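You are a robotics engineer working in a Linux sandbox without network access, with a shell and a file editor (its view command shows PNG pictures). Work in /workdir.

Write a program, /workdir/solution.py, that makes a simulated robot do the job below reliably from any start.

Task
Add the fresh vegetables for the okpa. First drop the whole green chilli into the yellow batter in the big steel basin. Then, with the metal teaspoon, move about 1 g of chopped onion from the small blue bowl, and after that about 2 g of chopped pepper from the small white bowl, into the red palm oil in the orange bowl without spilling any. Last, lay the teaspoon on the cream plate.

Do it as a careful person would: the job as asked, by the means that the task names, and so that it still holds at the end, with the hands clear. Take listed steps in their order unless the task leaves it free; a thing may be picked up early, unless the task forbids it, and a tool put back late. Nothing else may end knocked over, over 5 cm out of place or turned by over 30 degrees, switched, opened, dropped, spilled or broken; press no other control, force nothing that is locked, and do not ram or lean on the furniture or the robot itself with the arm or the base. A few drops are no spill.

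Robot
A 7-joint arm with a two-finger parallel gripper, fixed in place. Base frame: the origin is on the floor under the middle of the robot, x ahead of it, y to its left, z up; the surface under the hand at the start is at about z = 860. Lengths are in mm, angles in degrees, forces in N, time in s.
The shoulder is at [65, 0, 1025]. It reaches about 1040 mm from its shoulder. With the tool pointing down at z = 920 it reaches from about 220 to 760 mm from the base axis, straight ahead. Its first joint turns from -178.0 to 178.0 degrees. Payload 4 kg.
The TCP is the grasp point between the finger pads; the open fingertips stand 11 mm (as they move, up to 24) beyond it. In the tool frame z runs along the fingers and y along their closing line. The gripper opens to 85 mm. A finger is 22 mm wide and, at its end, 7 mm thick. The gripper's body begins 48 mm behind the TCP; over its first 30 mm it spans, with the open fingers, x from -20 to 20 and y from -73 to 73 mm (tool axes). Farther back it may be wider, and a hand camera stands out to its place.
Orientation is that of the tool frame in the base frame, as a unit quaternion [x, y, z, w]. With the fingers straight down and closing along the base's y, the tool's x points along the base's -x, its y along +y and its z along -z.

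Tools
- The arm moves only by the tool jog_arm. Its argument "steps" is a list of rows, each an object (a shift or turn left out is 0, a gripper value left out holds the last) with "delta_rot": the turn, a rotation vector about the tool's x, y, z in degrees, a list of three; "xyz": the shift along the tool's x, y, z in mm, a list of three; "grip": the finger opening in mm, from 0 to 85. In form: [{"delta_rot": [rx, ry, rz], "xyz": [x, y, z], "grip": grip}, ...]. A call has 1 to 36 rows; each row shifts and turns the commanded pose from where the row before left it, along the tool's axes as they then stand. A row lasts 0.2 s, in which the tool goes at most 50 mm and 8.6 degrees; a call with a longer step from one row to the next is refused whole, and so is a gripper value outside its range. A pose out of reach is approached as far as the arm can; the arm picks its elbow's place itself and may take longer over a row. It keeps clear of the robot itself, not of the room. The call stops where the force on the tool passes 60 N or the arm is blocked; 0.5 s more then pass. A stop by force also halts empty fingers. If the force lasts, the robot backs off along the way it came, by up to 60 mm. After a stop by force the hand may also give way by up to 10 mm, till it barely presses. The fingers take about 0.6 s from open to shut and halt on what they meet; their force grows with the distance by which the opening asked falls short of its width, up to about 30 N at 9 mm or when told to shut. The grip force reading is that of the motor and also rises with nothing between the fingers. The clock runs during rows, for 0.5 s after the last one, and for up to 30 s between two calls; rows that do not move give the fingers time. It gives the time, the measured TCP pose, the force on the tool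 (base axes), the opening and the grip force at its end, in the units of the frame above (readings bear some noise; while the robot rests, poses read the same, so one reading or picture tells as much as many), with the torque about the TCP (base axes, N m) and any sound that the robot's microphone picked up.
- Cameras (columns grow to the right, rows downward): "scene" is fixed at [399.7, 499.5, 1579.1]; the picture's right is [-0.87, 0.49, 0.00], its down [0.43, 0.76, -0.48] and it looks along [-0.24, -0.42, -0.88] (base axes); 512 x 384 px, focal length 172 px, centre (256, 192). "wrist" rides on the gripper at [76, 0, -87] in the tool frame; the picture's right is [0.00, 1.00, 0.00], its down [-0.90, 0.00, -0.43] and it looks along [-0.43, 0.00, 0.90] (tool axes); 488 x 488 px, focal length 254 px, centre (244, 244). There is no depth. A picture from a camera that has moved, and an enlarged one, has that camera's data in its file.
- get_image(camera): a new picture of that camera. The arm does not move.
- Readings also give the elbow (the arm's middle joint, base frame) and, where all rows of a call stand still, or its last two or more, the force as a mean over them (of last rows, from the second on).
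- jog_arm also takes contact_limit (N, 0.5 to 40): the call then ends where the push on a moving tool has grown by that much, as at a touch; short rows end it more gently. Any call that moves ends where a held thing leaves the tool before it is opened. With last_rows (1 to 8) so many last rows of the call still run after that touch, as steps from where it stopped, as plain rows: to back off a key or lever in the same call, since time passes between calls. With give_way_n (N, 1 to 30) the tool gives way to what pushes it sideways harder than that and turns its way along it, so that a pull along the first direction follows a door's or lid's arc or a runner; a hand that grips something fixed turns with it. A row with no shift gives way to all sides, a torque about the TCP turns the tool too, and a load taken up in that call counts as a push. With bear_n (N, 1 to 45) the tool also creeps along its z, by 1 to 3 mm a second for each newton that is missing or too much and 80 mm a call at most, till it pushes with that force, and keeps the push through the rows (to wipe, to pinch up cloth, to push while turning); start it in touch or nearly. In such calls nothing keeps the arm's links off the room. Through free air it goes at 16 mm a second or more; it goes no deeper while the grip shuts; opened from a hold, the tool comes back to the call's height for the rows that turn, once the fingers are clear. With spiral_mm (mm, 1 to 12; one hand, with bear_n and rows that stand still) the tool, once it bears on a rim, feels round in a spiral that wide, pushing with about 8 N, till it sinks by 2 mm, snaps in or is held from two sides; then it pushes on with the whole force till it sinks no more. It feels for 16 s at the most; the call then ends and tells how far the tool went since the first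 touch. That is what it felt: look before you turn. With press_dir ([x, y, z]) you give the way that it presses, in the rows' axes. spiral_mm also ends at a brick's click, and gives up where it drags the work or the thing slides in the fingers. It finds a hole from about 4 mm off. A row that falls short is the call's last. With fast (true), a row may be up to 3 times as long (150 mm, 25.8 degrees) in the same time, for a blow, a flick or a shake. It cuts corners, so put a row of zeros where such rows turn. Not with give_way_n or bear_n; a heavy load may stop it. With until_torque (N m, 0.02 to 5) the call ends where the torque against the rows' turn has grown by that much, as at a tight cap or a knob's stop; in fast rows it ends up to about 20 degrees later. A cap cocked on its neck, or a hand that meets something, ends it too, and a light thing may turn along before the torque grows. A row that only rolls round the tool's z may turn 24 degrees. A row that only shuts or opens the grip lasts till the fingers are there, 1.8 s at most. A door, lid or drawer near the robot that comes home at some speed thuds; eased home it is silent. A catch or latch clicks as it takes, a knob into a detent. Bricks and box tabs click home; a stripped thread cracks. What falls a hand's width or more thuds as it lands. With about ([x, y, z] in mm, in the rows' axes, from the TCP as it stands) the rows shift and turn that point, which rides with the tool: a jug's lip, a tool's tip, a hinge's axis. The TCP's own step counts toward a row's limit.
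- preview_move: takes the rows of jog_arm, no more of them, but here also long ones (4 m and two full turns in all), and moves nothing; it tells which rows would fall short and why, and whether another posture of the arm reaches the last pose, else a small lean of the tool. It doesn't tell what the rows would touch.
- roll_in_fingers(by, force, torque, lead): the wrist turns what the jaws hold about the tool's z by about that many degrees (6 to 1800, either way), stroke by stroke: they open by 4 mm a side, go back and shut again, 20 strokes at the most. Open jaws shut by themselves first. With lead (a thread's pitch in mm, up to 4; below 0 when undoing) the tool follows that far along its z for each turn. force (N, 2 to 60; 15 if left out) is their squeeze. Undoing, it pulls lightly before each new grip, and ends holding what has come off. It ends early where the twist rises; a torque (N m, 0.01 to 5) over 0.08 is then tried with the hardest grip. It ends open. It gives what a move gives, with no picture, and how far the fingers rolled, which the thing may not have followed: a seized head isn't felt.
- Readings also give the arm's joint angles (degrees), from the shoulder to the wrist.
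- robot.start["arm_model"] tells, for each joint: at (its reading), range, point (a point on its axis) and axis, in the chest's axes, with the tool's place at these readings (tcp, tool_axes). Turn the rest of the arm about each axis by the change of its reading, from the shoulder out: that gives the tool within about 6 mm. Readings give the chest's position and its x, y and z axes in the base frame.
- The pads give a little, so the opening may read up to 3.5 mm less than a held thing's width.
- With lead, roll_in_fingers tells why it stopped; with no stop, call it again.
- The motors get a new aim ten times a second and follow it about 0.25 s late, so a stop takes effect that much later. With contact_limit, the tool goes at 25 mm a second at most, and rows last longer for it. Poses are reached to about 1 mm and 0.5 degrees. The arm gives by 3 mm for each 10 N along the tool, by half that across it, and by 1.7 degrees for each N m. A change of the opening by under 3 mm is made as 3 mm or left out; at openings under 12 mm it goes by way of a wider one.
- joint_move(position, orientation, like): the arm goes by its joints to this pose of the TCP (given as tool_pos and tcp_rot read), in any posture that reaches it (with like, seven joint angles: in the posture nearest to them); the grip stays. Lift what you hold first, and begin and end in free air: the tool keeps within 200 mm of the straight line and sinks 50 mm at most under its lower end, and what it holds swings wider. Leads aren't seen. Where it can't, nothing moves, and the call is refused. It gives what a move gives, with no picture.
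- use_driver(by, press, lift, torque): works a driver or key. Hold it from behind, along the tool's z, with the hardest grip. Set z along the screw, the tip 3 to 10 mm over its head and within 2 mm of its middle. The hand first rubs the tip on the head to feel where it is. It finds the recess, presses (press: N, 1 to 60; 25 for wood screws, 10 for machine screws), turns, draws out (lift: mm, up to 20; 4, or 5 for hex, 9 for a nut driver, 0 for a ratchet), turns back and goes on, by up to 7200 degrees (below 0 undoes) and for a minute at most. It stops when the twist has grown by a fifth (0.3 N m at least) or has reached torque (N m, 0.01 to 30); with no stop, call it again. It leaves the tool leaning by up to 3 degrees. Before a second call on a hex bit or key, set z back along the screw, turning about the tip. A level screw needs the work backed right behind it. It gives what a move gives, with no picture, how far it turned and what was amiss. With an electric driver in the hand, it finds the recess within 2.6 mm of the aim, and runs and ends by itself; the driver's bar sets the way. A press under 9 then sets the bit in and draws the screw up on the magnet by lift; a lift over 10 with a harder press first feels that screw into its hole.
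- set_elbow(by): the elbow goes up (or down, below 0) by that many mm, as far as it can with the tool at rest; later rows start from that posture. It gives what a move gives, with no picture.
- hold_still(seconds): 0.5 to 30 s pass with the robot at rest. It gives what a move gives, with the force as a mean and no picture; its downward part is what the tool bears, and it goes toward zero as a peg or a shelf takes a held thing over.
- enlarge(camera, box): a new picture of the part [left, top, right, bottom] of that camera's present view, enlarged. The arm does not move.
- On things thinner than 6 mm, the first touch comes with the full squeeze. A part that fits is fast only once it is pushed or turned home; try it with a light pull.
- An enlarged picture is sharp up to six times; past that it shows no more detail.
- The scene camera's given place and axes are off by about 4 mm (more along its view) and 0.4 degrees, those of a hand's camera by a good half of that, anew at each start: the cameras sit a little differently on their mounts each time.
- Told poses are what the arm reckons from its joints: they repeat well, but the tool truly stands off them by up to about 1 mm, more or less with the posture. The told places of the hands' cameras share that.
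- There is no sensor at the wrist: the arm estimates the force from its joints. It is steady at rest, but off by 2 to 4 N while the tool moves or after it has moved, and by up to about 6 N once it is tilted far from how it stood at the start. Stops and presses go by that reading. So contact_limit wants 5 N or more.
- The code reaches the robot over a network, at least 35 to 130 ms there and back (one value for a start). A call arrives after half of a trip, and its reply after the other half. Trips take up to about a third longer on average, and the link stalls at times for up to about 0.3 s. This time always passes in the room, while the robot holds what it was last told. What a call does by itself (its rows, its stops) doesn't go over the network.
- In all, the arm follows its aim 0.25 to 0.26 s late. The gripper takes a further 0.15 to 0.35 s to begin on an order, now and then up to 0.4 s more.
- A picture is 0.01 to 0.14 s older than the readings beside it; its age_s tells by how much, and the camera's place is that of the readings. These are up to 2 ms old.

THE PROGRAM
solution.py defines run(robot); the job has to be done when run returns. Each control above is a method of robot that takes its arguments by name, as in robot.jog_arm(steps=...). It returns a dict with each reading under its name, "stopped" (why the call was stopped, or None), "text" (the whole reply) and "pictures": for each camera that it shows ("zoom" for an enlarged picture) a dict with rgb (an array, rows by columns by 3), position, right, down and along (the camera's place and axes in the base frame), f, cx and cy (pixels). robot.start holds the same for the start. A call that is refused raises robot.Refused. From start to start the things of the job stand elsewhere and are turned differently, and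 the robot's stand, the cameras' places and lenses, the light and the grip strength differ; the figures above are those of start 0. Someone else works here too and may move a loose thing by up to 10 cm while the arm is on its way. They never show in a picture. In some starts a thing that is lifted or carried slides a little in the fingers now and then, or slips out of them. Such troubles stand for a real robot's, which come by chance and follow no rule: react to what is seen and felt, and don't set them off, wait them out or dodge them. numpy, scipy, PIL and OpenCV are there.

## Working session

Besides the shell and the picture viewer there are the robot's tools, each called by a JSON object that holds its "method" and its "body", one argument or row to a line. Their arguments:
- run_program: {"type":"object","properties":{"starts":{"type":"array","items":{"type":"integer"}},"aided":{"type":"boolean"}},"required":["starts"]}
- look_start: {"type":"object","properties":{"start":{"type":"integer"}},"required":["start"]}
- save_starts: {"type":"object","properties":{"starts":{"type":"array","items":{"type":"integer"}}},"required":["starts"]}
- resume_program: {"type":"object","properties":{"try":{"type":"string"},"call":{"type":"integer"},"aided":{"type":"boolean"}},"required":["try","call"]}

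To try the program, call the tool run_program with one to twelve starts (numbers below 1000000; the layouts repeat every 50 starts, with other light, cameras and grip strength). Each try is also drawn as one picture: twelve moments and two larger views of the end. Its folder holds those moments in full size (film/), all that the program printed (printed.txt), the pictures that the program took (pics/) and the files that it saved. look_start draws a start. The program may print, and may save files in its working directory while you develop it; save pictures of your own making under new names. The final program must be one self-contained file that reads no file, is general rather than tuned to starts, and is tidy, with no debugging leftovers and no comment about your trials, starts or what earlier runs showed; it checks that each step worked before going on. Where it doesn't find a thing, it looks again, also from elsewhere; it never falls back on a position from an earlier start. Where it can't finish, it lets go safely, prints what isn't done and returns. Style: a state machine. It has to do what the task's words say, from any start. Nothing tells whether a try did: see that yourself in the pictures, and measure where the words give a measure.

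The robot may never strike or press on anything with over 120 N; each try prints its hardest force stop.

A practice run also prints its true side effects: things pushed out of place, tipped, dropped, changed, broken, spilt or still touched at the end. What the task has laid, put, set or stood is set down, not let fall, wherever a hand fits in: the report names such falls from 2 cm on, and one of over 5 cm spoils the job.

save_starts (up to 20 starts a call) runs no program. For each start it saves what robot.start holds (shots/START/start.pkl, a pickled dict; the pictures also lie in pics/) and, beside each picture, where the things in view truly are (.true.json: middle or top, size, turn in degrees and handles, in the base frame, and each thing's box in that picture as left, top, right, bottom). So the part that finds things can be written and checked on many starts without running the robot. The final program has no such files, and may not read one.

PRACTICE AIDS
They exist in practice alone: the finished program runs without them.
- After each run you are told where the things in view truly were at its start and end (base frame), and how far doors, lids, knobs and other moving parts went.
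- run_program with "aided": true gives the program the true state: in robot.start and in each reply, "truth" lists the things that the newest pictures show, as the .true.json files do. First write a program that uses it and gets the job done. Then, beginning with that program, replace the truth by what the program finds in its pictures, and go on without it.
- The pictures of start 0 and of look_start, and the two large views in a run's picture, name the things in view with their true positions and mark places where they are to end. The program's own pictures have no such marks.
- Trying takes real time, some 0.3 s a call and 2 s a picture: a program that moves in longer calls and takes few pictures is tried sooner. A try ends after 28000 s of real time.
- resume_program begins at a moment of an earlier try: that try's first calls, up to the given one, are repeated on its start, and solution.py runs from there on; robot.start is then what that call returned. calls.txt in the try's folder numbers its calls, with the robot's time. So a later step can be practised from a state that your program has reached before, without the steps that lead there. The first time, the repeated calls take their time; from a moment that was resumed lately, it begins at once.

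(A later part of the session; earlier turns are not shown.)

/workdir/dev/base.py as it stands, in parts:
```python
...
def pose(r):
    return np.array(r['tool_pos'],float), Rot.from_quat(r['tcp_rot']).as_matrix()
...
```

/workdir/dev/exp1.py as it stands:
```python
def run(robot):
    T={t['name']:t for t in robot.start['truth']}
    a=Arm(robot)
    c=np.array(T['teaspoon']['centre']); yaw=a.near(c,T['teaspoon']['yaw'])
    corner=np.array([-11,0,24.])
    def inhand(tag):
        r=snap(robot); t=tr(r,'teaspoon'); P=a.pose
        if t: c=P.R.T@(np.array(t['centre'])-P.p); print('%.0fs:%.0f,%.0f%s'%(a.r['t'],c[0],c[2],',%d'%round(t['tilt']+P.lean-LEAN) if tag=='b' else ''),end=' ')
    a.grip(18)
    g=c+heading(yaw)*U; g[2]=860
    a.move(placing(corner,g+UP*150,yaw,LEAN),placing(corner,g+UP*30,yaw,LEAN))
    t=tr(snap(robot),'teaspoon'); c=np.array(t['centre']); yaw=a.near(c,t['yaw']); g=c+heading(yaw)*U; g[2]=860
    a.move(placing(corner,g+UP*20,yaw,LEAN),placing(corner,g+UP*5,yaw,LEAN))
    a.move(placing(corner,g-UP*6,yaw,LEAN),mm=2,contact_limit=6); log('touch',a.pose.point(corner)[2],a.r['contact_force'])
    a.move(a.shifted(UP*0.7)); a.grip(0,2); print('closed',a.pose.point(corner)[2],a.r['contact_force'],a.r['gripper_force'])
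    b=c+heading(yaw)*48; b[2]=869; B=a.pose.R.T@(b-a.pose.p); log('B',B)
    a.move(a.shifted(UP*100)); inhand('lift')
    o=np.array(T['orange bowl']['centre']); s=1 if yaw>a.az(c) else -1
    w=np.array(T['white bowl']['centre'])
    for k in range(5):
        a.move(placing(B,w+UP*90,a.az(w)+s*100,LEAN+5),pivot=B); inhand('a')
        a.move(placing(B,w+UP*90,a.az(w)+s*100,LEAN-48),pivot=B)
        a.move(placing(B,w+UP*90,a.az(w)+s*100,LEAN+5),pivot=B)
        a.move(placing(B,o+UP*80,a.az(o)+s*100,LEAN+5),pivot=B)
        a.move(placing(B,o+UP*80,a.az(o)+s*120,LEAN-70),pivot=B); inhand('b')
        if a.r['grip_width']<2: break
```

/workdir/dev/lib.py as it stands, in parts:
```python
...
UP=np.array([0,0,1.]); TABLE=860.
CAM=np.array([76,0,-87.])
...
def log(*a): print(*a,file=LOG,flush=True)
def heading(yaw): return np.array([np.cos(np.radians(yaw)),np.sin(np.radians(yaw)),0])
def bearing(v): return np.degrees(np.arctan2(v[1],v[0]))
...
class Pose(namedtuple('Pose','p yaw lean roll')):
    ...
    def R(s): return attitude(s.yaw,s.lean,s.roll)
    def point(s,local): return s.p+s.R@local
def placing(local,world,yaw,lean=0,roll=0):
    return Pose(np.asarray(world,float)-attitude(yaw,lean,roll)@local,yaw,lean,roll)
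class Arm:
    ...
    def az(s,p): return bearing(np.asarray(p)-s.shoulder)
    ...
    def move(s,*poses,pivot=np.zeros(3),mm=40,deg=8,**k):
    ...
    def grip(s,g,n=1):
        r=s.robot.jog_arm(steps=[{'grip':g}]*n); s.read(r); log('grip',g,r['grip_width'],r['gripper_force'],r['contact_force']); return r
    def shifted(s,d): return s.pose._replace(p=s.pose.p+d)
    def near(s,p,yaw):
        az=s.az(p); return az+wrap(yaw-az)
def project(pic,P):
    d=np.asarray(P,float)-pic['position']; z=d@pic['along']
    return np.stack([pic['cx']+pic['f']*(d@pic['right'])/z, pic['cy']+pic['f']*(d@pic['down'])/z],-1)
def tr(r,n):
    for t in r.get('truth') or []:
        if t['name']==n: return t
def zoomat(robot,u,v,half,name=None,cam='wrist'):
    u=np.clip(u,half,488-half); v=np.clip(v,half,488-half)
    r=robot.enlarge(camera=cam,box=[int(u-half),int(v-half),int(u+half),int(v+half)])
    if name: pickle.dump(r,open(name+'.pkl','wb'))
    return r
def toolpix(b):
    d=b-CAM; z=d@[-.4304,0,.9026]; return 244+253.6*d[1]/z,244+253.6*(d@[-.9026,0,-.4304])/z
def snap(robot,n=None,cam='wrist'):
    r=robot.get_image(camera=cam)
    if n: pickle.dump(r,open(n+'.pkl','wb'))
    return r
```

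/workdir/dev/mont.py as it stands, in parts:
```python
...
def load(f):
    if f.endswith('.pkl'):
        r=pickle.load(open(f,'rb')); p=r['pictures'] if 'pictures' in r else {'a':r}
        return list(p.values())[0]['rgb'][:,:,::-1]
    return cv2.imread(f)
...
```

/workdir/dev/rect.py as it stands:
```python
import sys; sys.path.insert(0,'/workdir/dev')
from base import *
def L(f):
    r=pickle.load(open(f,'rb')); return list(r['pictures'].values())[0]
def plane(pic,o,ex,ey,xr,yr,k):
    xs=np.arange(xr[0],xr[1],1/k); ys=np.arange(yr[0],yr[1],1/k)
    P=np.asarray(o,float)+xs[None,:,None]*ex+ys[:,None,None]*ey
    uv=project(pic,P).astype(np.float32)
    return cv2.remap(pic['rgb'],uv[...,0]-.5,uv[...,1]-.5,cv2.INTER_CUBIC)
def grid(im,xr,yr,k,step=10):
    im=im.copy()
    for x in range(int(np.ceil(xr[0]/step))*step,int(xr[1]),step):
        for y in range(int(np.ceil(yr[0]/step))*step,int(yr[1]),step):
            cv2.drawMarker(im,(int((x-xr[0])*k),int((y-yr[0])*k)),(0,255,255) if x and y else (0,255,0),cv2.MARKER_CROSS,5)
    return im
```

{"method": "run_program", "body": {
  "starts": [0,4,9],
  "aided": true
}}

```text
start 0: the program ran to its end; ended at 69 s after 44 calls; force stops 0; side effects: teaspoon is still touched; picture: runs/012_start0/film.png
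truly, at the start (base frame, mm): chilli pepper middle [284.0, 597.0, 866.0], turned 166.0 degrees; steel basin middle [672.0, 491.0, 910.0], turned -45.0 degrees; teaspoon middle [327.0, 182.0, 867.0], turned 86.0 degrees; blue bowl middle [339.0, 410.0, 884.0], turned -149.0 degrees; orange bowl middle [594.0, 184.0, 893.0], turned -45.0 degrees; white bowl middle [467.0, 325.0, 884.0], turned -45.0 degrees; cream plate middle [681.0, -105.0, 879.0], turned -66.0 degrees; wooden stirring stick middle [35.0, 573.0, 866.0], turned -45.0 degrees
truly, at the end (base frame, mm): chilli pepper middle [284.0, 597.0, 866.0], turned 166.0 degrees; steel basin middle [672.0, 491.0, 910.0], turned -45.0 degrees; teaspoon middle [609.0, 172.0, 1028.0], turned 140.0 degrees; blue bowl middle [339.0, 410.0, 884.0], turned -149.0 degrees; orange bowl middle [594.0, 184.0, 893.0], turned -45.0 degrees; white bowl middle [467.0, 325.0, 884.0], turned -45.0 degrees; cream plate middle [681.0, -105.0, 879.0], turned -66.0 degrees; kettle lid middle [889.0, 167.0, 1004.0], turned 116.0 degrees; aluminium kettle middle [871.0, 204.0, 986.0], turned 116.0 degrees; blender speed dial middle [1027.0, 206.0, 917.0], turned to 0.0 degrees (shut 0.0, open 80.0)
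truly, parts that move: blender speed dial turns from 0 (shut) to 80 (open) degrees: 0 at the start, 0 to 0 on the way, 0 at the end
closed 860.1469724389059 [-0.9, -0.6, 1.6] 28.5
13s:-0,18 15s:-1,18 23s:-2,19,2 26s:-5,19 35s:-4,19,4 38s:-5,19 46s:-9,18,10 49s:-10,18 57s:-10,15,10 60s:-10,15 68s:-10,15,9

start 4: the program ran to its end; ended at 70 s after 44 calls; force stops 0; side effects: teaspoon is still touched; picture: runs/012_start4/film.png
truly, at the start (base frame, mm): chilli pepper middle [449.0, 601.0, 866.0], turned -51.0 degrees; steel basin middle [672.0, 491.0, 910.0], turned -45.0 degrees; teaspoon middle [347.0, 168.0, 867.0], turned -41.0 degrees; blue bowl middle [336.0, 404.0, 884.0], turned -122.0 degrees; orange bowl middle [594.0, 184.0, 893.0], turned -45.0 degrees; white bowl middle [450.0, 304.0, 884.0], turned -143.0 degrees; cream plate middle [691.0, -111.0, 879.0], turned 97.0 degrees
truly, at the end (base frame, mm): chilli pepper middle [449.0, 601.0, 866.0], turned -51.0 degrees; steel basin middle [672.0, 491.0, 910.0], turned -45.0 degrees; teaspoon middle [598.0, 201.0, 1027.0], turned -101.0 degrees; blue bowl middle [336.0, 404.0, 884.0], turned -122.0 degrees; orange bowl middle [594.0, 184.0, 893.0], turned -45.0 degrees; white bowl middle [450.0, 304.0, 884.0], turned -143.0 degrees; cream plate middle [691.0, -111.0, 879.0], turned 97.0 degrees; kettle lid middle [889.0, 167.0, 1004.0], turned 116.0 degrees; aluminium kettle middle [871.0, 204.0, 986.0], turned 116.0 degrees; blender speed dial middle [1027.0, 206.0, 917.0], turned to 0.0 degrees (shut 0.0, open 80.0)
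truly, parts that move: blender speed dial turns from 0 (shut) to 80 (open) degrees: 0 at the start, 0 to 0 on the way, 0 at the end
closed 861.0601425067913 [-3.5, -0.5, 1.3] 41.4
14s:-2,20 16s:-2,19 24s:-2,20,0 27s:-3,20 36s:-3,20,1 39s:-4,19 47s:-10,17,4 50s:-9,18 59s:-11,18,4 62s:-10,18 70s:-9,14,2

start 9: the program ran to its end; ended at 75 s after 44 calls; force stops 0; side effects: teaspoon is still touched; picture: runs/012_start9/film.png
truly, at the start (base frame, mm): chilli pepper middle [253.0, 620.0, 866.0], turned 111.0 degrees; steel basin middle [601.0, 561.0, 910.0], turned -45.0 degrees; teaspoon middle [313.0, 298.0, 867.0], turned -28.0 degrees; blue bowl middle [143.0, 386.0, 884.0], turned -114.0 degrees; orange bowl middle [523.0, 255.0, 893.0], turned -45.0 degrees; white bowl middle [328.0, 475.0, 884.0], turned -103.0 degrees; cream plate middle [644.0, -20.0, 879.0], turned 39.0 degrees
truly, at the end (base frame, mm): chilli pepper middle [253.0, 620.0, 866.0], turned 111.0 degrees; steel basin middle [601.0, 561.0, 910.0], turned -45.0 degrees; teaspoon middle [523.0, 274.0, 1017.0], turned -92.0 degrees; blue bowl middle [143.0, 386.0, 884.0], turned -114.0 degrees; orange bowl middle [523.0, 255.0, 893.0], turned -45.0 degrees; white bowl middle [328.0, 475.0, 884.0], turned -103.0 degrees; cream plate middle [644.0, -20.0, 879.0], turned 39.0 degrees; kettle lid middle [819.0, 238.0, 1004.0], turned 116.0 degrees; aluminium kettle middle [801.0, 275.0, 986.0], turned 116.0 degrees
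closed 860.4913192185996 [-0.1, 1.0, 0.0] 29.6
16s:-2,19 18s:-1,19 27s:-1,19,0 30s:-1,19 39s:-1,19,0 42s:-3,19 51s:-1,19,0 54s:-2,19 63s:-1,19,0 66s:-2,19 75s:-2,19,0
```

```bash
cd /workdir; sed -i 's/for k in range(5):/for k in range(7):/' dev/exp1.py; (cat dev/lib.py; echo "U=-22; LEAN=12"; cat dev/exp1.py) > solution.py
```

```text
(no output)
```

{"method": "run_program", "body": {
  "starts": [0,1,2,3,5,6,7,8],
  "aided": true
}}

```text
start 0: the program ran to its end; ended at 90 s after 58 calls; force stops 0; side effects: teaspoon is still touched; picture: runs/013_start0/film.png
truly, at the start (base frame, mm): chilli pepper middle [284.0, 597.0, 866.0], turned 166.0 degrees; steel basin middle [672.0, 491.0, 910.0], turned -45.0 degrees; teaspoon middle [327.0, 182.0, 867.0], turned 86.0 degrees; blue bowl middle [339.0, 410.0, 884.0], turned -149.0 degrees; orange bowl middle [594.0, 184.0, 893.0], turned -45.0 degrees; white bowl middle [467.0, 325.0, 884.0], turned -45.0 degrees; cream plate middle [681.0, -105.0, 879.0], turned -66.0 degrees; wooden stirring stick middle [35.0, 573.0, 866.0], turned -45.0 degrees
truly, at the end (base frame, mm): chilli pepper middle [284.0, 597.0, 866.0], turned 166.0 degrees; steel basin middle [672.0, 491.0, 910.0], turned -45.0 degrees; teaspoon middle [615.0, 167.0, 1038.0], turned 139.0 degrees; blue bowl middle [339.0, 410.0, 884.0], turned -149.0 degrees; orange bowl middle [594.0, 184.0, 893.0], turned -45.0 degrees; white bowl middle [467.0, 325.0, 884.0], turned -45.0 degrees; cream plate middle [681.0, -105.0, 879.0], turned -66.0 degrees; kettle lid middle [889.0, 167.0, 1004.0], turned 116.0 degrees; aluminium kettle middle [871.0, 204.0, 986.0], turned 116.0 degrees; blender speed dial middle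 [1027.0, 206.0, 917.0], turned to 0.0 degrees (shut 0.0, open 80.0)
truly, parts that move: blender speed dial turns from 0 (shut) to 80 (open) degrees: 0 at the start, 0 to 0 on the way, 0 at the end
closed 860.851421843887 [-0.4, -0.1, 1.3] 29.6
12s:12,23 15s:11,23 23s:12,22,0 26s:12,23 34s:8,23,3 37s:9,23 45s:5,23,4 48s:3,22 56s:3,22,5 59s:3,21 67s:3,22,5 70s:2,22 78s:-1,21,8 81s:-5,21 90s:-10,19,15

start 1: the program ran to its end; ended at 92 s after 58 calls; force stops 0; side effects: teaspoon is still touched; picture: runs/013_start1/film.png
truly, at the start (base frame, mm): chilli pepper middle [442.0, 294.0, 866.0], turned 95.0 degrees; steel basin middle [805.0, -40.0, 910.0], turned 81.0 degrees; teaspoon middle [367.0, -66.0, 867.0], turned 118.0 degrees; blue bowl middle [544.0, 148.0, 884.0], turned -101.0 degrees; orange bowl middle [500.0, -240.0, 893.0], turned -90.0 degrees; white bowl middle [549.0, -32.0, 884.0], turned -93.0 degrees; cream plate middle [359.0, -467.0, 879.0], turned 0.0 degrees
truly, at the end (base frame, mm): chilli pepper middle [442.0, 294.0, 866.0], turned 95.0 degrees; steel basin middle [805.0, -40.0, 910.0], turned 81.0 degrees; teaspoon middle [502.0, -266.0, 1043.0], turned -88.0 degrees; blue bowl middle [544.0, 148.0, 884.0], turned -101.0 degrees; orange bowl middle [500.0, -240.0, 893.0], turned -90.0 degrees; white bowl middle [549.0, -32.0, 884.0], turned -93.0 degrees; cream plate middle [359.0, -467.0, 879.0], turned 0.0 degrees; kettle lid middle [697.0, -461.0, 1004.0], turned 71.0 degrees; aluminium kettle middle [710.0, -422.0, 986.0], turned 71.0 degrees
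truly, parts that move: left counter cupboard door turns from 0 (shut) to 108 (open) degrees: 0 at the start, 0 to 0 on the way, 0 at the end
closed 861.2384822926813 [0.7, -0.5, 0.8] 19.6
11s:12,23 13s:12,23 22s:10,24,6 25s:9,24 34s:6,23,11 36s:6,23 45s:4,23,15 48s:4,24 57s:2,23,16 59s:2,24 68s:-1,23,19 71s:-2,23 80s:-12,17,26 82s:-14,17 92s:-13,16,26

start 2: the program ran to its end; ended at 90 s after 58 calls; force stops 0; side effects: teaspoon is still touched; picture: runs/013_start2/film.png
truly, at the start (base frame, mm): chilli pepper middle [297.0, 407.0, 866.0], turned -172.0 degrees; steel basin middle [627.0, 643.0, 910.0], turned -146.0 degrees; teaspoon middle [387.0, 86.0, 867.0], turned -168.0 degrees; blue bowl middle [184.0, 634.0, 884.0], turned 24.0 degrees; orange bowl middle [559.0, 219.0, 893.0], turned -45.0 degrees; white bowl middle [431.0, 361.0, 884.0], turned -45.0 degrees; cream plate middle [678.0, -37.0, 879.0], turned -57.0 degrees
truly, at the end (base frame, mm): chilli pepper middle [297.0, 407.0, 866.0], turned -172.0 degrees; steel basin middle [627.0, 643.0, 910.0], turned -146.0 degrees; teaspoon middle [573.0, 209.0, 1016.0], turned 145.0 degrees; blue bowl middle [184.0, 634.0, 884.0], turned 24.0 degrees; orange bowl middle [559.0, 219.0, 893.0], turned -45.0 degrees; white bowl middle [431.0, 361.0, 884.0], turned -45.0 degrees; cream plate middle [678.0, -37.0, 879.0], turned -57.0 degrees; kettle lid middle [854.0, 203.0, 1004.0], turned 116.0 degrees; aluminium kettle middle [836.0, 239.0, 986.0], turned 116.0 degrees
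truly, parts that move: left counter cupboard door turns from 0 (shut) to 108 (open) degrees: 0 at the start, 0 to 0 on the way, 0 at the end
closed 860.7251500743745 [-1.6, -1.6, -0.3] 35.7
10s:13,23 12s:13,23 21s:13,22,0 25s:13,22 33s:13,23,0 35s:13,23 44s:13,22,0 46s:13,22 56s:13,23,0 59s:13,22 67s:13,23,0 70s:14,22 79s:13,22,1 82s:13,23 90s:13,23,0

start 3: the program ran to its end; ended at 92 s after 58 calls; force stops 0; side effects: teaspoon is still touched; picture: runs/013_start3/film.png
truly, at the start (base frame, mm): chilli pepper middle [305.0, 367.0, 866.0], turned -62.0 degrees; steel basin middle [672.0, 491.0, 910.0], turned -45.0 degrees; teaspoon middle [515.0, 8.0, 867.0], turned -125.0 degrees; blue bowl middle [262.0, 533.0, 884.0], turned 135.0 degrees; orange bowl middle [594.0, 184.0, 893.0], turned -45.0 degrees; white bowl middle [421.0, 289.0, 884.0], turned 43.0 degrees; cream plate middle [677.0, -109.0, 879.0], turned 150.0 degrees
truly, at the end (base frame, mm): steel basin middle [672.0, 491.0, 910.0], turned -45.0 degrees; teaspoon middle [598.0, 202.0, 1016.0], turned -103.0 degrees; blue bowl middle [262.0, 533.0, 884.0], turned 135.0 degrees; orange bowl middle [594.0, 184.0, 893.0], turned -45.0 degrees; white bowl middle [421.0, 289.0, 884.0], turned 43.0 degrees; cream plate middle [677.0, -109.0, 879.0], turned 150.0 degrees; kettle lid middle [890.0, 167.0, 1004.0], turned 116.0 degrees; aluminium kettle middle [872.0, 204.0, 986.0], turned 116.0 degrees
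truly, parts that move: left counter cupboard door turns from 0 (shut) to 108 (open) degrees: 0 at the start, 0 to 0 on the way, 0 at the end; top counter drawer slides from 0 (shut) to 475 (open) mm: 0 at the start, 0 to 0 on the way, 0 at the end
closed 861.3151466936549 [0.8, -0.4, 0.4] 38.2
10s:12,24 13s:13,24 22s:14,23,0 25s:12,23 34s:13,24,1 36s:11,24 45s:13,24,0 48s:12,23 57s:13,24,0 60s:11,23 69s:13,24,0 72s:12,24 81s:13,24,0 84s:11,23 92s:14,24,0

start 5: the program ran to its end; ended at 25 s after 16 calls; force stops 0; side effects: teaspoon was let fall 3 cm into its place; picture: runs/013_start5/film.png
truly, at the start (base frame, mm): chilli pepper middle [261.0, 709.0, 866.0], turned -61.0 degrees; steel basin middle [577.0, 657.0, 910.0], turned 46.0 degrees; teaspoon middle [327.0, 234.0, 867.0], turned 38.0 degrees; blue bowl middle [179.0, 431.0, 884.0], turned -21.0 degrees; orange bowl middle [558.0, 290.0, 893.0], turned -45.0 degrees; white bowl middle [404.0, 410.0, 884.0], turned -146.0 degrees; cream plate middle [651.0, -10.0, 879.0], turned 67.0 degrees
truly, at the end (base frame, mm): chilli pepper middle [261.0, 709.0, 866.0], turned -61.0 degrees; steel basin middle [577.0, 657.0, 910.0], turned 46.0 degrees; teaspoon middle [298.0, 209.0, 865.0], turned 54.0 degrees; blue bowl middle [179.0, 431.0, 884.0], turned -21.0 degrees; orange bowl middle [558.0, 290.0, 893.0], turned -45.0 degrees; white bowl middle [404.0, 410.0, 884.0], turned -146.0 degrees; cream plate middle [651.0, -10.0, 879.0], turned 67.0 degrees; kettle lid middle [854.0, 273.0, 1004.0], turned 116.0 degrees; aluminium kettle middle [836.0, 310.0, 986.0], turned 116.0 degrees
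truly, parts that move: left counter cupboard door turns from 0 (shut) to 108 (open) degrees: 0 at the start, 0 to 0 on the way, 0 at the end
closed 861.1354399504569 [-1.7, -0.3, 0.9] 28.0
13s:-47,115 16s:109,160 25s:195,21,-52

start 6: the program ran to its end; ended at 97 s after 58 calls; force stops 0; side effects: teaspoon is still touched; picture: runs/013_start6/film.png
truly, at the start (base frame, mm): chilli pepper middle [427.0, 582.0, 866.0], turned 98.0 degrees; steel basin middle [672.0, 491.0, 910.0], turned -45.0 degrees; teaspoon middle [209.0, 272.0, 867.0], turned 121.0 degrees; blue bowl middle [249.0, 546.0, 884.0], turned -128.0 degrees; orange bowl middle [594.0, 184.0, 893.0], turned -45.0 degrees; white bowl middle [438.0, 296.0, 884.0], turned 138.0 degrees; cream plate middle [698.0, -82.0, 879.0], turned 138.0 degrees
truly, at the end (base frame, mm): chilli pepper middle [427.0, 582.0, 866.0], turned 98.0 degrees; steel basin middle [672.0, 491.0, 910.0], turned -45.0 degrees; teaspoon middle [611.0, 170.0, 1041.0], turned 140.0 degrees; blue bowl middle [249.0, 546.0, 884.0], turned -128.0 degrees; orange bowl middle [594.0, 184.0, 893.0], turned -45.0 degrees; white bowl middle [438.0, 296.0, 884.0], turned 138.0 degrees; cream plate middle [698.0, -82.0, 879.0], turned 138.0 degrees; kettle lid middle [889.0, 167.0, 1004.0], turned 116.0 degrees; aluminium kettle middle [871.0, 204.0, 986.0], turned 116.0 degrees
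closed 860.5089322212616 [-0.5, -1.1, 0.1] 35.4
11s:10,23 13s:10,22 22s:10,22,3 25s:11,23 35s:11,23,3 38s:5,23 48s:3,22,7 51s:-3,21 59s:-8,18,11 62s:-9,18 72s:-9,15,-1 75s:-10,16 85s:-9,13,2 88s:-9,14 96s:-9,14,5

start 7: the program ran to its end; ended at 95 s after 59 calls; force stops 0; side effects: teaspoon is still touched; picture: runs/013_start7/film.png
truly, at the start (base frame, mm): chilli pepper middle [328.0, 604.0, 866.0], turned 77.0 degrees; steel basin middle [707.0, 526.0, 910.0], turned -45.0 degrees; teaspoon middle [277.0, 242.0, 867.0], turned 142.0 degrees; blue bowl middle [310.0, 419.0, 884.0], turned 97.0 degrees; orange bowl middle [559.0, 122.0, 893.0], turned 39.0 degrees; white bowl middle [482.0, 331.0, 884.0], turned -117.0 degrees; cream plate middle [738.0, -17.0, 879.0], turned -42.0 degrees
truly, at the end (base frame, mm): chilli pepper middle [328.0, 604.0, 866.0], turned 77.0 degrees; steel basin middle [707.0, 526.0, 910.0], turned -45.0 degrees; teaspoon middle [572.0, 109.0, 1018.0], turned 134.0 degrees; blue bowl middle [310.0, 419.0, 884.0], turned 97.0 degrees; orange bowl middle [559.0, 122.0, 893.0], turned 39.0 degrees; white bowl middle [482.0, 331.0, 884.0], turned -117.0 degrees; cream plate middle [738.0, -17.0, 879.0], turned -42.0 degrees; kettle lid middle [925.0, 203.0, 1004.0], turned 116.0 degrees; aluminium kettle middle [907.0, 240.0, 986.0], turned 116.0 degrees
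truly, parts that move: top counter drawer slides from 0 (shut) to 475 (open) mm: 0 at the start, 0 to 0 on the way, 0 at the end
closed 860.6467137007055 [-0.3, -0.7, -0.1] 33.1
18s:12,22 20s:12,22 28s:12,22,0 31s:12,23 40s:11,22,0 42s:11,22 51s:12,22,-1 54s:12,22 62s:12,22,0 65s:12,22 73s:12,23,0 76s:12,22 84s:12,22,0 87s:12,22 95s:12,22,0

start 8: the program ran to its end; ended at 27 s after 16 calls; force stops 0; side effects: none; picture: runs/013_start8/film.png
truly, at the start (base frame, mm): chilli pepper middle [162.0, 528.0, 866.0], turned 125.0 degrees; steel basin middle [579.0, 657.0, 910.0], turned -40.0 degrees; teaspoon middle [237.0, 288.0, 867.0], turned -43.0 degrees; blue bowl middle [283.0, 469.0, 884.0], turned -121.0 degrees; orange bowl middle [559.0, 219.0, 893.0], turned -45.0 degrees; white bowl middle [408.0, 322.0, 884.0], turned 149.0 degrees; cream plate middle [660.0, -36.0, 879.0], turned -141.0 degrees
truly, at the end (base frame, mm): chilli pepper middle [162.0, 528.0, 866.0], turned 125.0 degrees; steel basin middle [579.0, 657.0, 910.0], turned -40.0 degrees; teaspoon middle [237.0, 380.0, 867.0], turned -34.0 degrees; blue bowl middle [283.0, 469.0, 884.0], turned -121.0 degrees; orange bowl middle [559.0, 219.0, 893.0], turned -45.0 degrees; white bowl middle [408.0, 322.0, 884.0], turned 149.0 degrees; cream plate middle [660.0, -36.0, 879.0], turned -141.0 degrees; kettle lid middle [854.0, 203.0, 1004.0], turned 116.0 degrees; aluminium kettle middle [836.0, 239.0, 986.0], turned 116.0 degrees
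closed 861.6431316358498 [-0.8, 1.0, 0.3] 26.6
15s:-32,116 16s:-109,92 27s:81,193,-70
```

```bash
cd /workdir; (cat dev/lib.py; echo "U=0; LEAN=8"; cat dev/exp1.py) > solution.py
```

```text
(no output)
```

{"method": "run_program", "body": {
  "starts": [0,1,4,5,6],
  "aided": true
}}

```text
start 0: the program ran to its end; ended at 95 s after 58 calls; force stops 0; side effects: teaspoon is still touched; picture: runs/014_start0/film.png
truly, at the start (base frame, mm): chilli pepper middle [284.0, 597.0, 866.0], turned 166.0 degrees; steel basin middle [672.0, 491.0, 910.0], turned -45.0 degrees; teaspoon middle [327.0, 182.0, 867.0], turned 86.0 degrees; blue bowl middle [339.0, 410.0, 884.0], turned -149.0 degrees; orange bowl middle [594.0, 184.0, 893.0], turned -45.0 degrees; white bowl middle [467.0, 325.0, 884.0], turned -45.0 degrees; cream plate middle [681.0, -105.0, 879.0], turned -66.0 degrees; wooden stirring stick middle [35.0, 573.0, 866.0], turned -45.0 degrees
truly, at the end (base frame, mm): chilli pepper middle [284.0, 597.0, 866.0], turned 166.0 degrees; steel basin middle [672.0, 491.0, 910.0], turned -45.0 degrees; teaspoon middle [598.0, 180.0, 1024.0], turned 140.0 degrees; blue bowl middle [339.0, 410.0, 884.0], turned -149.0 degrees; orange bowl middle [594.0, 184.0, 893.0], turned -45.0 degrees; white bowl middle [467.0, 325.0, 884.0], turned -45.0 degrees; cream plate middle [681.0, -105.0, 879.0], turned -66.0 degrees; aluminium kettle middle [871.0, 204.0, 986.0], turned 116.0 degrees; kettle lid middle [889.0, 167.0, 1004.0], turned 116.0 degrees; blender speed dial middle [1027.0, 206.0, 917.0], turned to 0.0 degrees (shut 0.0, open 80.0)
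truly, parts that move: blender speed dial turns from 0 (shut) to 80 (open) degrees: 0 at the start, 0 to 0 on the way, 0 at the end
closed 861.1082404187108 [0.2, -0.5, 0.9] 27.9
11s:-11,19 13s:-10,19 22s:-11,18,4 24s:-10,18 34s:-11,18,3 37s:-11,18 45s:-10,18,3 48s:-11,18 56s:-11,18,7 59s:-12,18 70s:-10,15,11 74s:-11,11 83s:-11,9,11 85s:-11,5 95s:-11,3,11

start 1: the program ran to its end; ended at 21 s after 16 calls; force stops 0; side effects: none; picture: runs/014_start1/film.png
truly, at the start (base frame, mm): chilli pepper middle [442.0, 294.0, 866.0], turned 95.0 degrees; steel basin middle [805.0, -40.0, 910.0], turned 81.0 degrees; teaspoon middle [367.0, -66.0, 867.0], turned 118.0 degrees; blue bowl middle [544.0, 148.0, 884.0], turned -101.0 degrees; orange bowl middle [500.0, -240.0, 893.0], turned -90.0 degrees; white bowl middle [549.0, -32.0, 884.0], turned -93.0 degrees; cream plate middle [359.0, -467.0, 879.0], turned 0.0 degrees
truly, at the end (base frame, mm): chilli pepper middle [442.0, 294.0, 866.0], turned 95.0 degrees; steel basin middle [805.0, -40.0, 910.0], turned 81.0 degrees; teaspoon middle [376.0, -164.0, 867.0], turned 117.0 degrees; blue bowl middle [544.0, 148.0, 884.0], turned -101.0 degrees; orange bowl middle [500.0, -240.0, 893.0], turned -90.0 degrees; white bowl middle [549.0, -32.0, 884.0], turned -93.0 degrees; cream plate middle [359.0, -467.0, 879.0], turned 0.0 degrees; aluminium kettle middle [710.0, -422.0, 986.0], turned 71.0 degrees; kettle lid middle [697.0, -461.0, 1004.0], turned 71.0 degrees
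truly, parts that move: top counter drawer slides from 0 (shut) to 475 (open) mm: 0 at the start, 0 to 0 on the way, 0 at the end; left counter cupboard door turns from 0 (shut) to 108 (open) degrees: 0 at the start, 0 to 0 on the way, 0 at the end
closed 866.4284661886096 [0.2, -0.2, 0.9] 16.1
10s:-61,118 12s:-96,108 21s:167,7,-53

start 4: the program ran to its end; ended at 94 s after 58 calls; force stops 0; side effects: teaspoon is still touched; picture: runs/014_start4/film.png
truly, at the start (base frame, mm): chilli pepper middle [449.0, 601.0, 866.0], turned -51.0 degrees; steel basin middle [672.0, 491.0, 910.0], turned -45.0 degrees; teaspoon middle [347.0, 168.0, 867.0], turned -41.0 degrees; blue bowl middle [336.0, 404.0, 884.0], turned -122.0 degrees; orange bowl middle [594.0, 184.0, 893.0], turned -45.0 degrees; white bowl middle [450.0, 304.0, 884.0], turned -143.0 degrees; cream plate middle [691.0, -111.0, 879.0], turned 97.0 degrees
truly, at the end (base frame, mm): chilli pepper middle [449.0, 601.0, 866.0], turned -51.0 degrees; steel basin middle [672.0, 491.0, 910.0], turned -45.0 degrees; teaspoon middle [597.0, 195.0, 1022.0], turned -101.0 degrees; blue bowl middle [336.0, 404.0, 884.0], turned -122.0 degrees; orange bowl middle [594.0, 184.0, 893.0], turned -45.0 degrees; white bowl middle [450.0, 304.0, 884.0], turned -143.0 degrees; cream plate middle [691.0, -111.0, 879.0], turned 97.0 degrees; kettle lid middle [889.0, 167.0, 1004.0], turned 116.0 degrees; aluminium kettle middle [871.0, 204.0, 986.0], turned 116.0 degrees; blender speed dial middle [1027.0, 206.0, 917.0], turned to 0.0 degrees (shut 0.0, open 80.0)
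truly, parts that move: blender speed dial turns from 0 (shut) to 80 (open) degrees: 0 at the start, 0 to 0 on the way, 0 at the end
closed 860.7069038212908 [-3.1, -0.7, -0.3] 40.6
15s:-10,18 16s:-9,18 25s:-10,17,0 28s:-9,18 36s:-10,17,1 39s:-10,17 48s:-10,16,5 51s:-10,15 59s:-10,16,5 62s:-11,16 71s:-10,16,5 74s:-10,15 82s:-11,16,8 85s:-10,9 94s:-10,10,11

start 5: the program ran to its end; ended at 95 s after 58 calls; force stops 0; side effects: teaspoon is still touched; picture: runs/014_start5/film.png
truly, at the start (base frame, mm): chilli pepper middle [261.0, 709.0, 866.0], turned -61.0 degrees; steel basin middle [577.0, 657.0, 910.0], turned 46.0 degrees; teaspoon middle [327.0, 234.0, 867.0], turned 38.0 degrees; blue bowl middle [179.0, 431.0, 884.0], turned -21.0 degrees; orange bowl middle [558.0, 290.0, 893.0], turned -45.0 degrees; white bowl middle [404.0, 410.0, 884.0], turned -146.0 degrees; cream plate middle [651.0, -10.0, 879.0], turned 67.0 degrees
truly, at the end (base frame, mm): chilli pepper middle [261.0, 709.0, 866.0], turned -61.0 degrees; steel basin middle [577.0, 657.0, 910.0], turned 46.0 degrees; teaspoon middle [566.0, 281.0, 1016.0], turned 167.0 degrees; blue bowl middle [179.0, 431.0, 884.0], turned -21.0 degrees; orange bowl middle [558.0, 290.0, 893.0], turned -45.0 degrees; white bowl middle [404.0, 410.0, 884.0], turned -146.0 degrees; cream plate middle [651.0, -10.0, 879.0], turned 67.0 degrees; aluminium kettle middle [836.0, 310.0, 986.0], turned 116.0 degrees; kettle lid middle [854.0, 273.0, 1004.0], turned 116.0 degrees; blender speed dial middle [992.0, 312.0, 917.0], turned to 0.0 degrees (shut 0.0, open 80.0)
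truly, parts that move: left counter cupboard door turns from 0 (shut) to 108 (open) degrees: 0 at the start, 0 to 0 on the way, 0 at the end; blender speed dial turns from 0 (shut) to 80 (open) degrees: 0 at the start, 0 to 0 on the way, 0 at the end
closed 861.1904580480907 [-1.7, -1.0, -0.7] 26.0
13s:-5,19 17s:-5,19 25s:-5,18,4 28s:-5,19 37s:-6,14,28 40s:-5,15 48s:-5,14,28 51s:-7,15 60s:-5,13,28 63s:-6,15 71s:-6,14,28 74s:-5,15 83s:-6,14,28 86s:-6,14 95s:-5,14,28

start 6: the program ran to its end; ended at 97 s after 58 calls; force stops 0; side effects: teaspoon is still touched; picture: runs/014_start6/film.png
truly, at the start (base frame, mm): chilli pepper middle [427.0, 582.0, 866.0], turned 98.0 degrees; steel basin middle [672.0, 491.0, 910.0], turned -45.0 degrees; teaspoon middle [209.0, 272.0, 867.0], turned 121.0 degrees; blue bowl middle [249.0, 546.0, 884.0], turned -128.0 degrees; orange bowl middle [594.0, 184.0, 893.0], turned -45.0 degrees; white bowl middle [438.0, 296.0, 884.0], turned 138.0 degrees; cream plate middle [698.0, -82.0, 879.0], turned 138.0 degrees
truly, at the end (base frame, mm): chilli pepper middle [427.0, 582.0, 866.0], turned 98.0 degrees; steel basin middle [672.0, 491.0, 910.0], turned -45.0 degrees; teaspoon middle [609.0, 172.0, 1017.0], turned 140.0 degrees; blue bowl middle [249.0, 546.0, 884.0], turned -128.0 degrees; orange bowl middle [594.0, 184.0, 893.0], turned -45.0 degrees; cream plate middle [698.0, -82.0, 879.0], turned 138.0 degrees; aluminium kettle middle [871.0, 204.0, 986.0], turned 116.0 degrees; kettle lid middle [889.0, 167.0, 1004.0], turned 116.0 degrees
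truly, parts that move: second counter drawer slides from 0 (shut) to 475 (open) mm: 0 at the start, 0 to 0 on the way, 0 at the end
closed 861.3599692227288 [-0.1, -0.4, -0.8] 33.8
11s:-10,19 13s:-11,19 22s:-11,18,4 25s:-11,19 34s:-10,18,8 36s:-11,19 46s:-10,17,8 49s:-11,19 59s:-10,18,8 62s:-11,19 72s:-11,18,8 75s:-11,18 85s:-10,19,8 88s:-11,18 97s:-10,18,8
```

```bash
cd /workdir; cat > dev/exp2.py <<'E'
def run(robot):
    T={t['name']:t for t in robot.start['truth']}
    a=Arm(robot)
    def view(n,c,cam,half,lean):
        c=np.array(c,float); cam=np.array(cam,float); yaw=a.near(cam,bearing(cam-c))
        P=placing(CAM,cam,yaw,lean)
        a.move(a.pose._replace(p=np.array([*a.pose.p[:2],1050.])),P._replace(p=np.array([*P.p[:2],1050.])),P)
        pic=snap(robot,n)['pictures']['wrist']; u,v=project(pic,c); zoomat(robot,u,v,half,n+'_z')
    view('w1',T['white bowl']['centre'],[250,260,945],60,-35)
    view('o1',T['orange bowl']['centre'],[400,0,950],100,-35)
    view('p1',T['cream plate']['centre'],[430,30,935],100,-35)
    view('p2',T['cream plate']['centre'],[500,0,1080],110,-10)
    view('b1',T['steel basin']['centre'],[480,330,1150],160,-10)
    view('o2',T['orange bowl']['centre'],[500,100,1080],120,0)
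    # probe the plate with closed fingers
    a.grip(0); c=np.array(T['cream plate']['centre']); az=a.az(c); tip=np.array([0,0,24.])
    for r,z in ((0,875),(30,875),(45,880),(60,895),(75,905),(88,910)):
        g=c-heading(az)*r; 
        P=placing(tip,[g[0],g[1],z],az+90,0)
        a.move(a.shifted(UP*(950-a.pose.p[2])),P._replace(p=np.array([*P.p[:2],950])),P)
        a.move(a.shifted(-UP*30),mm=2,contact_limit=6); q=a.pose.point(tip); print('plate r %.1f z %.1f'%(np.linalg.norm((q-c)[:2]),q[2]),a.r['contact_force'])
    a.move(a.shifted(UP*80))
E
cat dev/lib.py dev/exp2.py > solution.py
```

```text
(no output)
```

{"method": "run_program", "body": {
  "starts": [0],
  "aided": true
}}

```text
start 0: the program ran to its end; ended at 65 s after 34 calls; force stops 0; side effects: none; picture: runs/015_start0/film.png
truly, at the start (base frame, mm): chilli pepper middle [284.0, 597.0, 866.0], turned 166.0 degrees; steel basin middle [672.0, 491.0, 910.0], turned -45.0 degrees; teaspoon middle [327.0, 182.0, 867.0], turned 86.0 degrees; blue bowl middle [339.0, 410.0, 884.0], turned -149.0 degrees; orange bowl middle [594.0, 184.0, 893.0], turned -45.0 degrees; white bowl middle [467.0, 325.0, 884.0], turned -45.0 degrees; cream plate middle [681.0, -105.0, 879.0], turned -66.0 degrees; wooden stirring stick middle [35.0, 573.0, 866.0], turned -45.0 degrees
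truly, at the end (base frame, mm): chilli pepper middle [284.0, 597.0, 866.0], turned 166.0 degrees; steel basin middle [672.0, 491.0, 910.0], turned -45.0 degrees; teaspoon middle [327.0, 182.0, 867.0], turned 86.0 degrees; blue bowl middle [339.0, 410.0, 884.0], turned -149.0 degrees; orange bowl middle [586.0, 174.0, 893.0], turned -32.0 degrees; white bowl middle [467.0, 325.0, 884.0], turned -45.0 degrees; cream plate middle [664.0, -103.0, 879.0], turned -66.0 degrees; pink spoon middle [859.0, -265.0, 867.0], turned -45.0 degrees; kettle lid middle [889.0, 167.0, 1004.0], turned 116.0 degrees; aluminium kettle middle [871.0, 204.0, 986.0], turned 116.0 degrees
truly, parts that move: top counter drawer slides from 0 (shut) to 475 (open) mm: 0 at the start, 0 to 0 on the way, 0 at the end
plate r 1.2 z 863.5 [0.1, 0.0, 3.4]
plate r 30.3 z 863.5 [0.3, -0.5, 2.9]
plate r 45.1 z 863.9 [1.5, -0.8, 2.8]
plate r 59.4 z 864.3 [0.2, 0.0, 1.3]
plate r 75.3 z 875.1 [0.8, -0.7, 1.8]
plate r 88.3 z 879.9 [0.2, 0.2, 2.3]
```

```bash
cd /workdir/dev; cat > t5.py <<'E'
from rect import *
d='../runs/015_start0/'
ims=[]
for n,name,w,k in (('w1_z','white bowl',70,10),('o1_z','orange bowl',110,700/110),('p1_z','cream plate',110,700/110)):
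    r=pickle.load(open(d+n+'.pkl','rb')); p=r['pictures']['zoom']; c=np.array(tr(r,name)['centre']); print(n,c,p['position'])
    f=c-p['position']; f[2]=0; f/=np.linalg.norm(f); ex=np.cross(f,Z); c[2]=860
    im=plane(p,c,ex,-Z,(-w,w),(-w*.9,w*.15),k/2); ims.append(grid(im,(-w,w),(-w*.9,w*.15),k/2))
r=L(d+'b1_z.pkl')['rgb']; r2=L(d+'p2_z.pkl')['rgb']
H=ims[0].shape[0]; ims=[cv2.resize(i,(700,H)) for i in ims]
ims.append(np.hstack([cv2.resize(r,(350,H)),cv2.resize(r2,(350,H))]))
cv2.imwrite('m.png',np.vstack([np.hstack(ims[:2]),np.hstack(ims[2:])])[:,:,::-1])
E
python3 t5.py; cut -c1-120 ../runs/015_start0/log.txt | head -7
```

```text
w1_z [467. 325. 884.] [250.1 261.7 944.1]
o1_z [594. 184. 893.] [400.3   1.4 949.7]
p1_z [ 681. -105.  879.] [ 6.0570e+02 -1.0000e-01  1.0785e+03]
t 3.6 go [357. 292. 917.] [197. -35.   0.] err [-0.3 -0.4 -0.2] [ 0.1 -0.1  0.1] F [0.9, 0.9, 1.4] J [84.8, 14.3, 27.3, 
t 15.2 go [481.  77. 922.] [-137.  -35.    0.] err [-0.3 -1.3  0.2] [-0.3 -0.2 -0.1] F [0.6, 0.5, 0.9] J [22.8, 17.5, 39
t 21.3 go [529. -23. 907.] [152. -35.   0.] err [-28.7  59.7 142.9] [-171.6    0.4    0.4] F [-0.3, 0.4, 0.9] J [-11.0, 
t 22.4 go [ 578.  -45. 1008.] [150. -10.   0.] err [-76.8  81.3  43.1] [-167.5  -23.9    0.9] F [-0.1, 0.4, 1.3] J [-8.9
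t 26.9 go [ 549.  388. 1078.] [-140.  -10.    0.] err [ 1.8  0.  -0.3] [-0.3  0.   0.4] F [1.3, 1.2, -0.2] J [45.7, 38.1
t 29.5 go [557. 151. 993.] [-138.    0.    0.] err [-0.3 -0.3 -0.5] [ 0.1  0.1 -0.3] F [0.1, 0.4, 0.9] J [28.1, 31.5, 19
grip 0 0.0 24.5 [0.4, 0.5, 0.5]
```

View /workdir/dev/m.png

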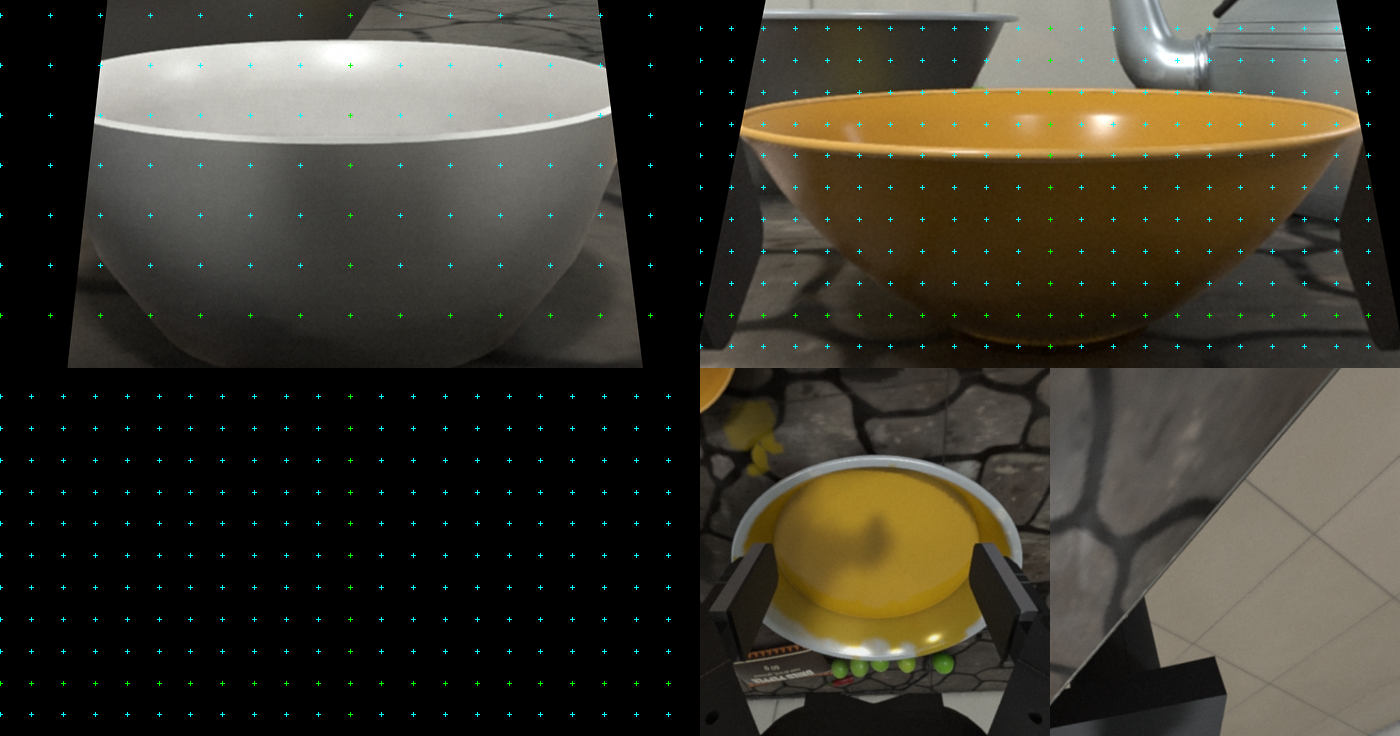

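```bash
cd /workdir; cat > dev/exp3.py <<'E'
def run(robot):
    T={t['name']:t for t in robot.start['truth']}
    a=Arm(robot); U=-18; LEAN=12
    c=np.array(T['teaspoon']['centre']); yaw=a.near(c,T['teaspoon']['yaw'])
    corner=np.array([-11,0,24.])
    a.grip(18)
    g=c+heading(yaw)*U; g[2]=860
    a.move(placing(corner,g+UP*150,yaw,LEAN),placing(corner,g+UP*30,yaw,LEAN))
    a.move(placing(corner,g+UP*5,yaw,LEAN))
    a.move(placing(corner,g+UP*0.7,yaw,LEAN),mm=2); a.grip(0,2)
    c=np.array(tr(snap(robot),'teaspoon')['centre'])
    b=c+heading(yaw)*70; b[2]=866.5; B=a.pose.R.T@(b-a.pose.p); B[1]=0
    b=c+heading(yaw)*48; b[2]=869; C=a.pose.R.T@(b-a.pose.p); C[1]=0; log('B',B,C)
    a.move(a.shifted(UP*100)); s=1 if yaw>a.az(c) else -1
    def shot(n): return zoomat(robot,*toolpix(C),62,n)
    shot('empty')
    o=np.array(T[SRC]['centre'])
    for k,(u0,u1,z) in enumerate(STROKES):
        hy=a.az(o)+s*(100+25*np.sin(k*2.))
        def at(u,z,pitch): return placing(B,[*(o+heading(hy)*u)[:2],z],hy,LEAN-pitch)
        a.move(at(0,960,-5),pivot=B)
        t=tr(snap(robot),SRC); o=np.array(t['centre']) if t else o
        a.move(at(u0,905,50),at(u0,882,50),pivot=B)
        a.move(at(u0+2,z,50),at((u0+u1)/2,z,44),at(u1-4,z+1,37),at(u1,z+6,28),at(u1+2,z+16,17),at(u1,z+30,3),at(25,925,-14),pivot=B,mm=5,deg=3)
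        shot('s%d'%k); log('bowl',tr(snap(robot),SRC))
        t=DEST(k,T); hy=a.az(t)+s*110
        a.move(placing(B,[*a.pose.point(B)[:2],955],a.pose.yaw,LEAN+14),placing(C,[*t[:2],955],hy,LEAN+14),pivot=B,mm=25)
        shot('c%d'%k)
        a.move(placing(B,[*t[:2],t[2]+20],hy,LEAN-30),placing(B,t,hy,LEAN-45),placing(B,t,hy,LEAN-78),pivot=B,deg=5)
        a.move(placing(CAM,t+UP*200+heading(hy)*50,hy,LEAN-5),pivot=B)
        pic=snap(robot)['pictures']['wrist']; zoomat(robot,*project(pic,[*t[:2],868]),80,'d%d'%k)
    a.move(a.shifted(UP*50))
E
(cat dev/lib.py; cat <<'E'
SRC='white bowl'
STROKES=[(-20,26,865.5),(-20,30,865.5),(-10,26,865.5),(-10,30,865.5),(0,30,865.5),(-20,26,868),(-20,30,868),(-20,20,865.5)]
def DEST(k,T): return np.array([[420,130],[480,50],[540,-30],[480,120],[350,200],[320,270],[300,480],[400,560]][k]+[880.])
E
cat dev/exp3.py) > solution.py
```

```text
(no output)
```

{"method": "run_program", "body": {
  "starts": [2],
  "aided": true
}}

```text
start 2: the program ran to its end; ended at 187 s after 105 calls; force stops 0; side effects: spilled 3 ml or g; spilled 3 ml, and the words allow no drop; oil bowl was pushed out of place; plate was pushed out of place; pepper bowl was pushed out of place; teaspoon is still touched; picture: runs/016_start2/film.png
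truly, at the start (base frame, mm): chilli pepper middle [297.0, 407.0, 866.0], turned -172.0 degrees; steel basin middle [627.0, 643.0, 910.0], turned -146.0 degrees; teaspoon middle [387.0, 86.0, 867.0], turned -168.0 degrees; blue bowl middle [184.0, 634.0, 884.0], turned 24.0 degrees; orange bowl middle [559.0, 219.0, 893.0], turned -45.0 degrees; white bowl middle [431.0, 361.0, 884.0], turned -45.0 degrees; cream plate middle [678.0, -37.0, 879.0], turned -57.0 degrees
truly, at the end (base frame, mm): chilli pepper middle [297.0, 407.0, 866.0], turned -172.0 degrees; steel basin middle [627.0, 643.0, 910.0], turned -146.0 degrees; teaspoon middle [404.0, 559.0, 992.0], turned 169.0 degrees; blue bowl middle [184.0, 634.0, 884.0], turned 24.0 degrees; orange bowl middle [632.0, 60.0, 894.0], turned 132.0 degrees; white bowl middle [476.0, 329.0, 884.0], turned -37.0 degrees; cream plate middle [712.0, -91.0, 879.0], turned -78.0 degrees; small green bowl middle [311.0, 750.0, 878.0], turned -45.0 degrees; wrapped seasoning cube middle [240.0, 799.0, 865.0], turned -33.0 degrees; wrapped seasoning cube middle [266.0, 834.0, 865.0], turned 36.0 degrees; ladle middle [290.0, 926.0, 904.0], turned -37.0 degrees; wrapped seasoning cube middle [233.0, 834.0, 865.0], turned 5.0 degrees; wrapped seasoning cube middle [191.0, 834.0, 865.0], turned -12.0 degrees; chilli pepper middle [439.0, 920.0, 866.0], turned -23.0 degrees; okpa tin middle [120.0, 863.0, 891.0], turned -45.0 degrees; okpa tin middle [63.0, 799.0, 891.0], turned -45.0 degrees
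truly, parts that move: left counter cupboard door turns from 0 (shut) to 108 (open) degrees: 0 at the start, 0 to 0 on the way, 0 at the end
```

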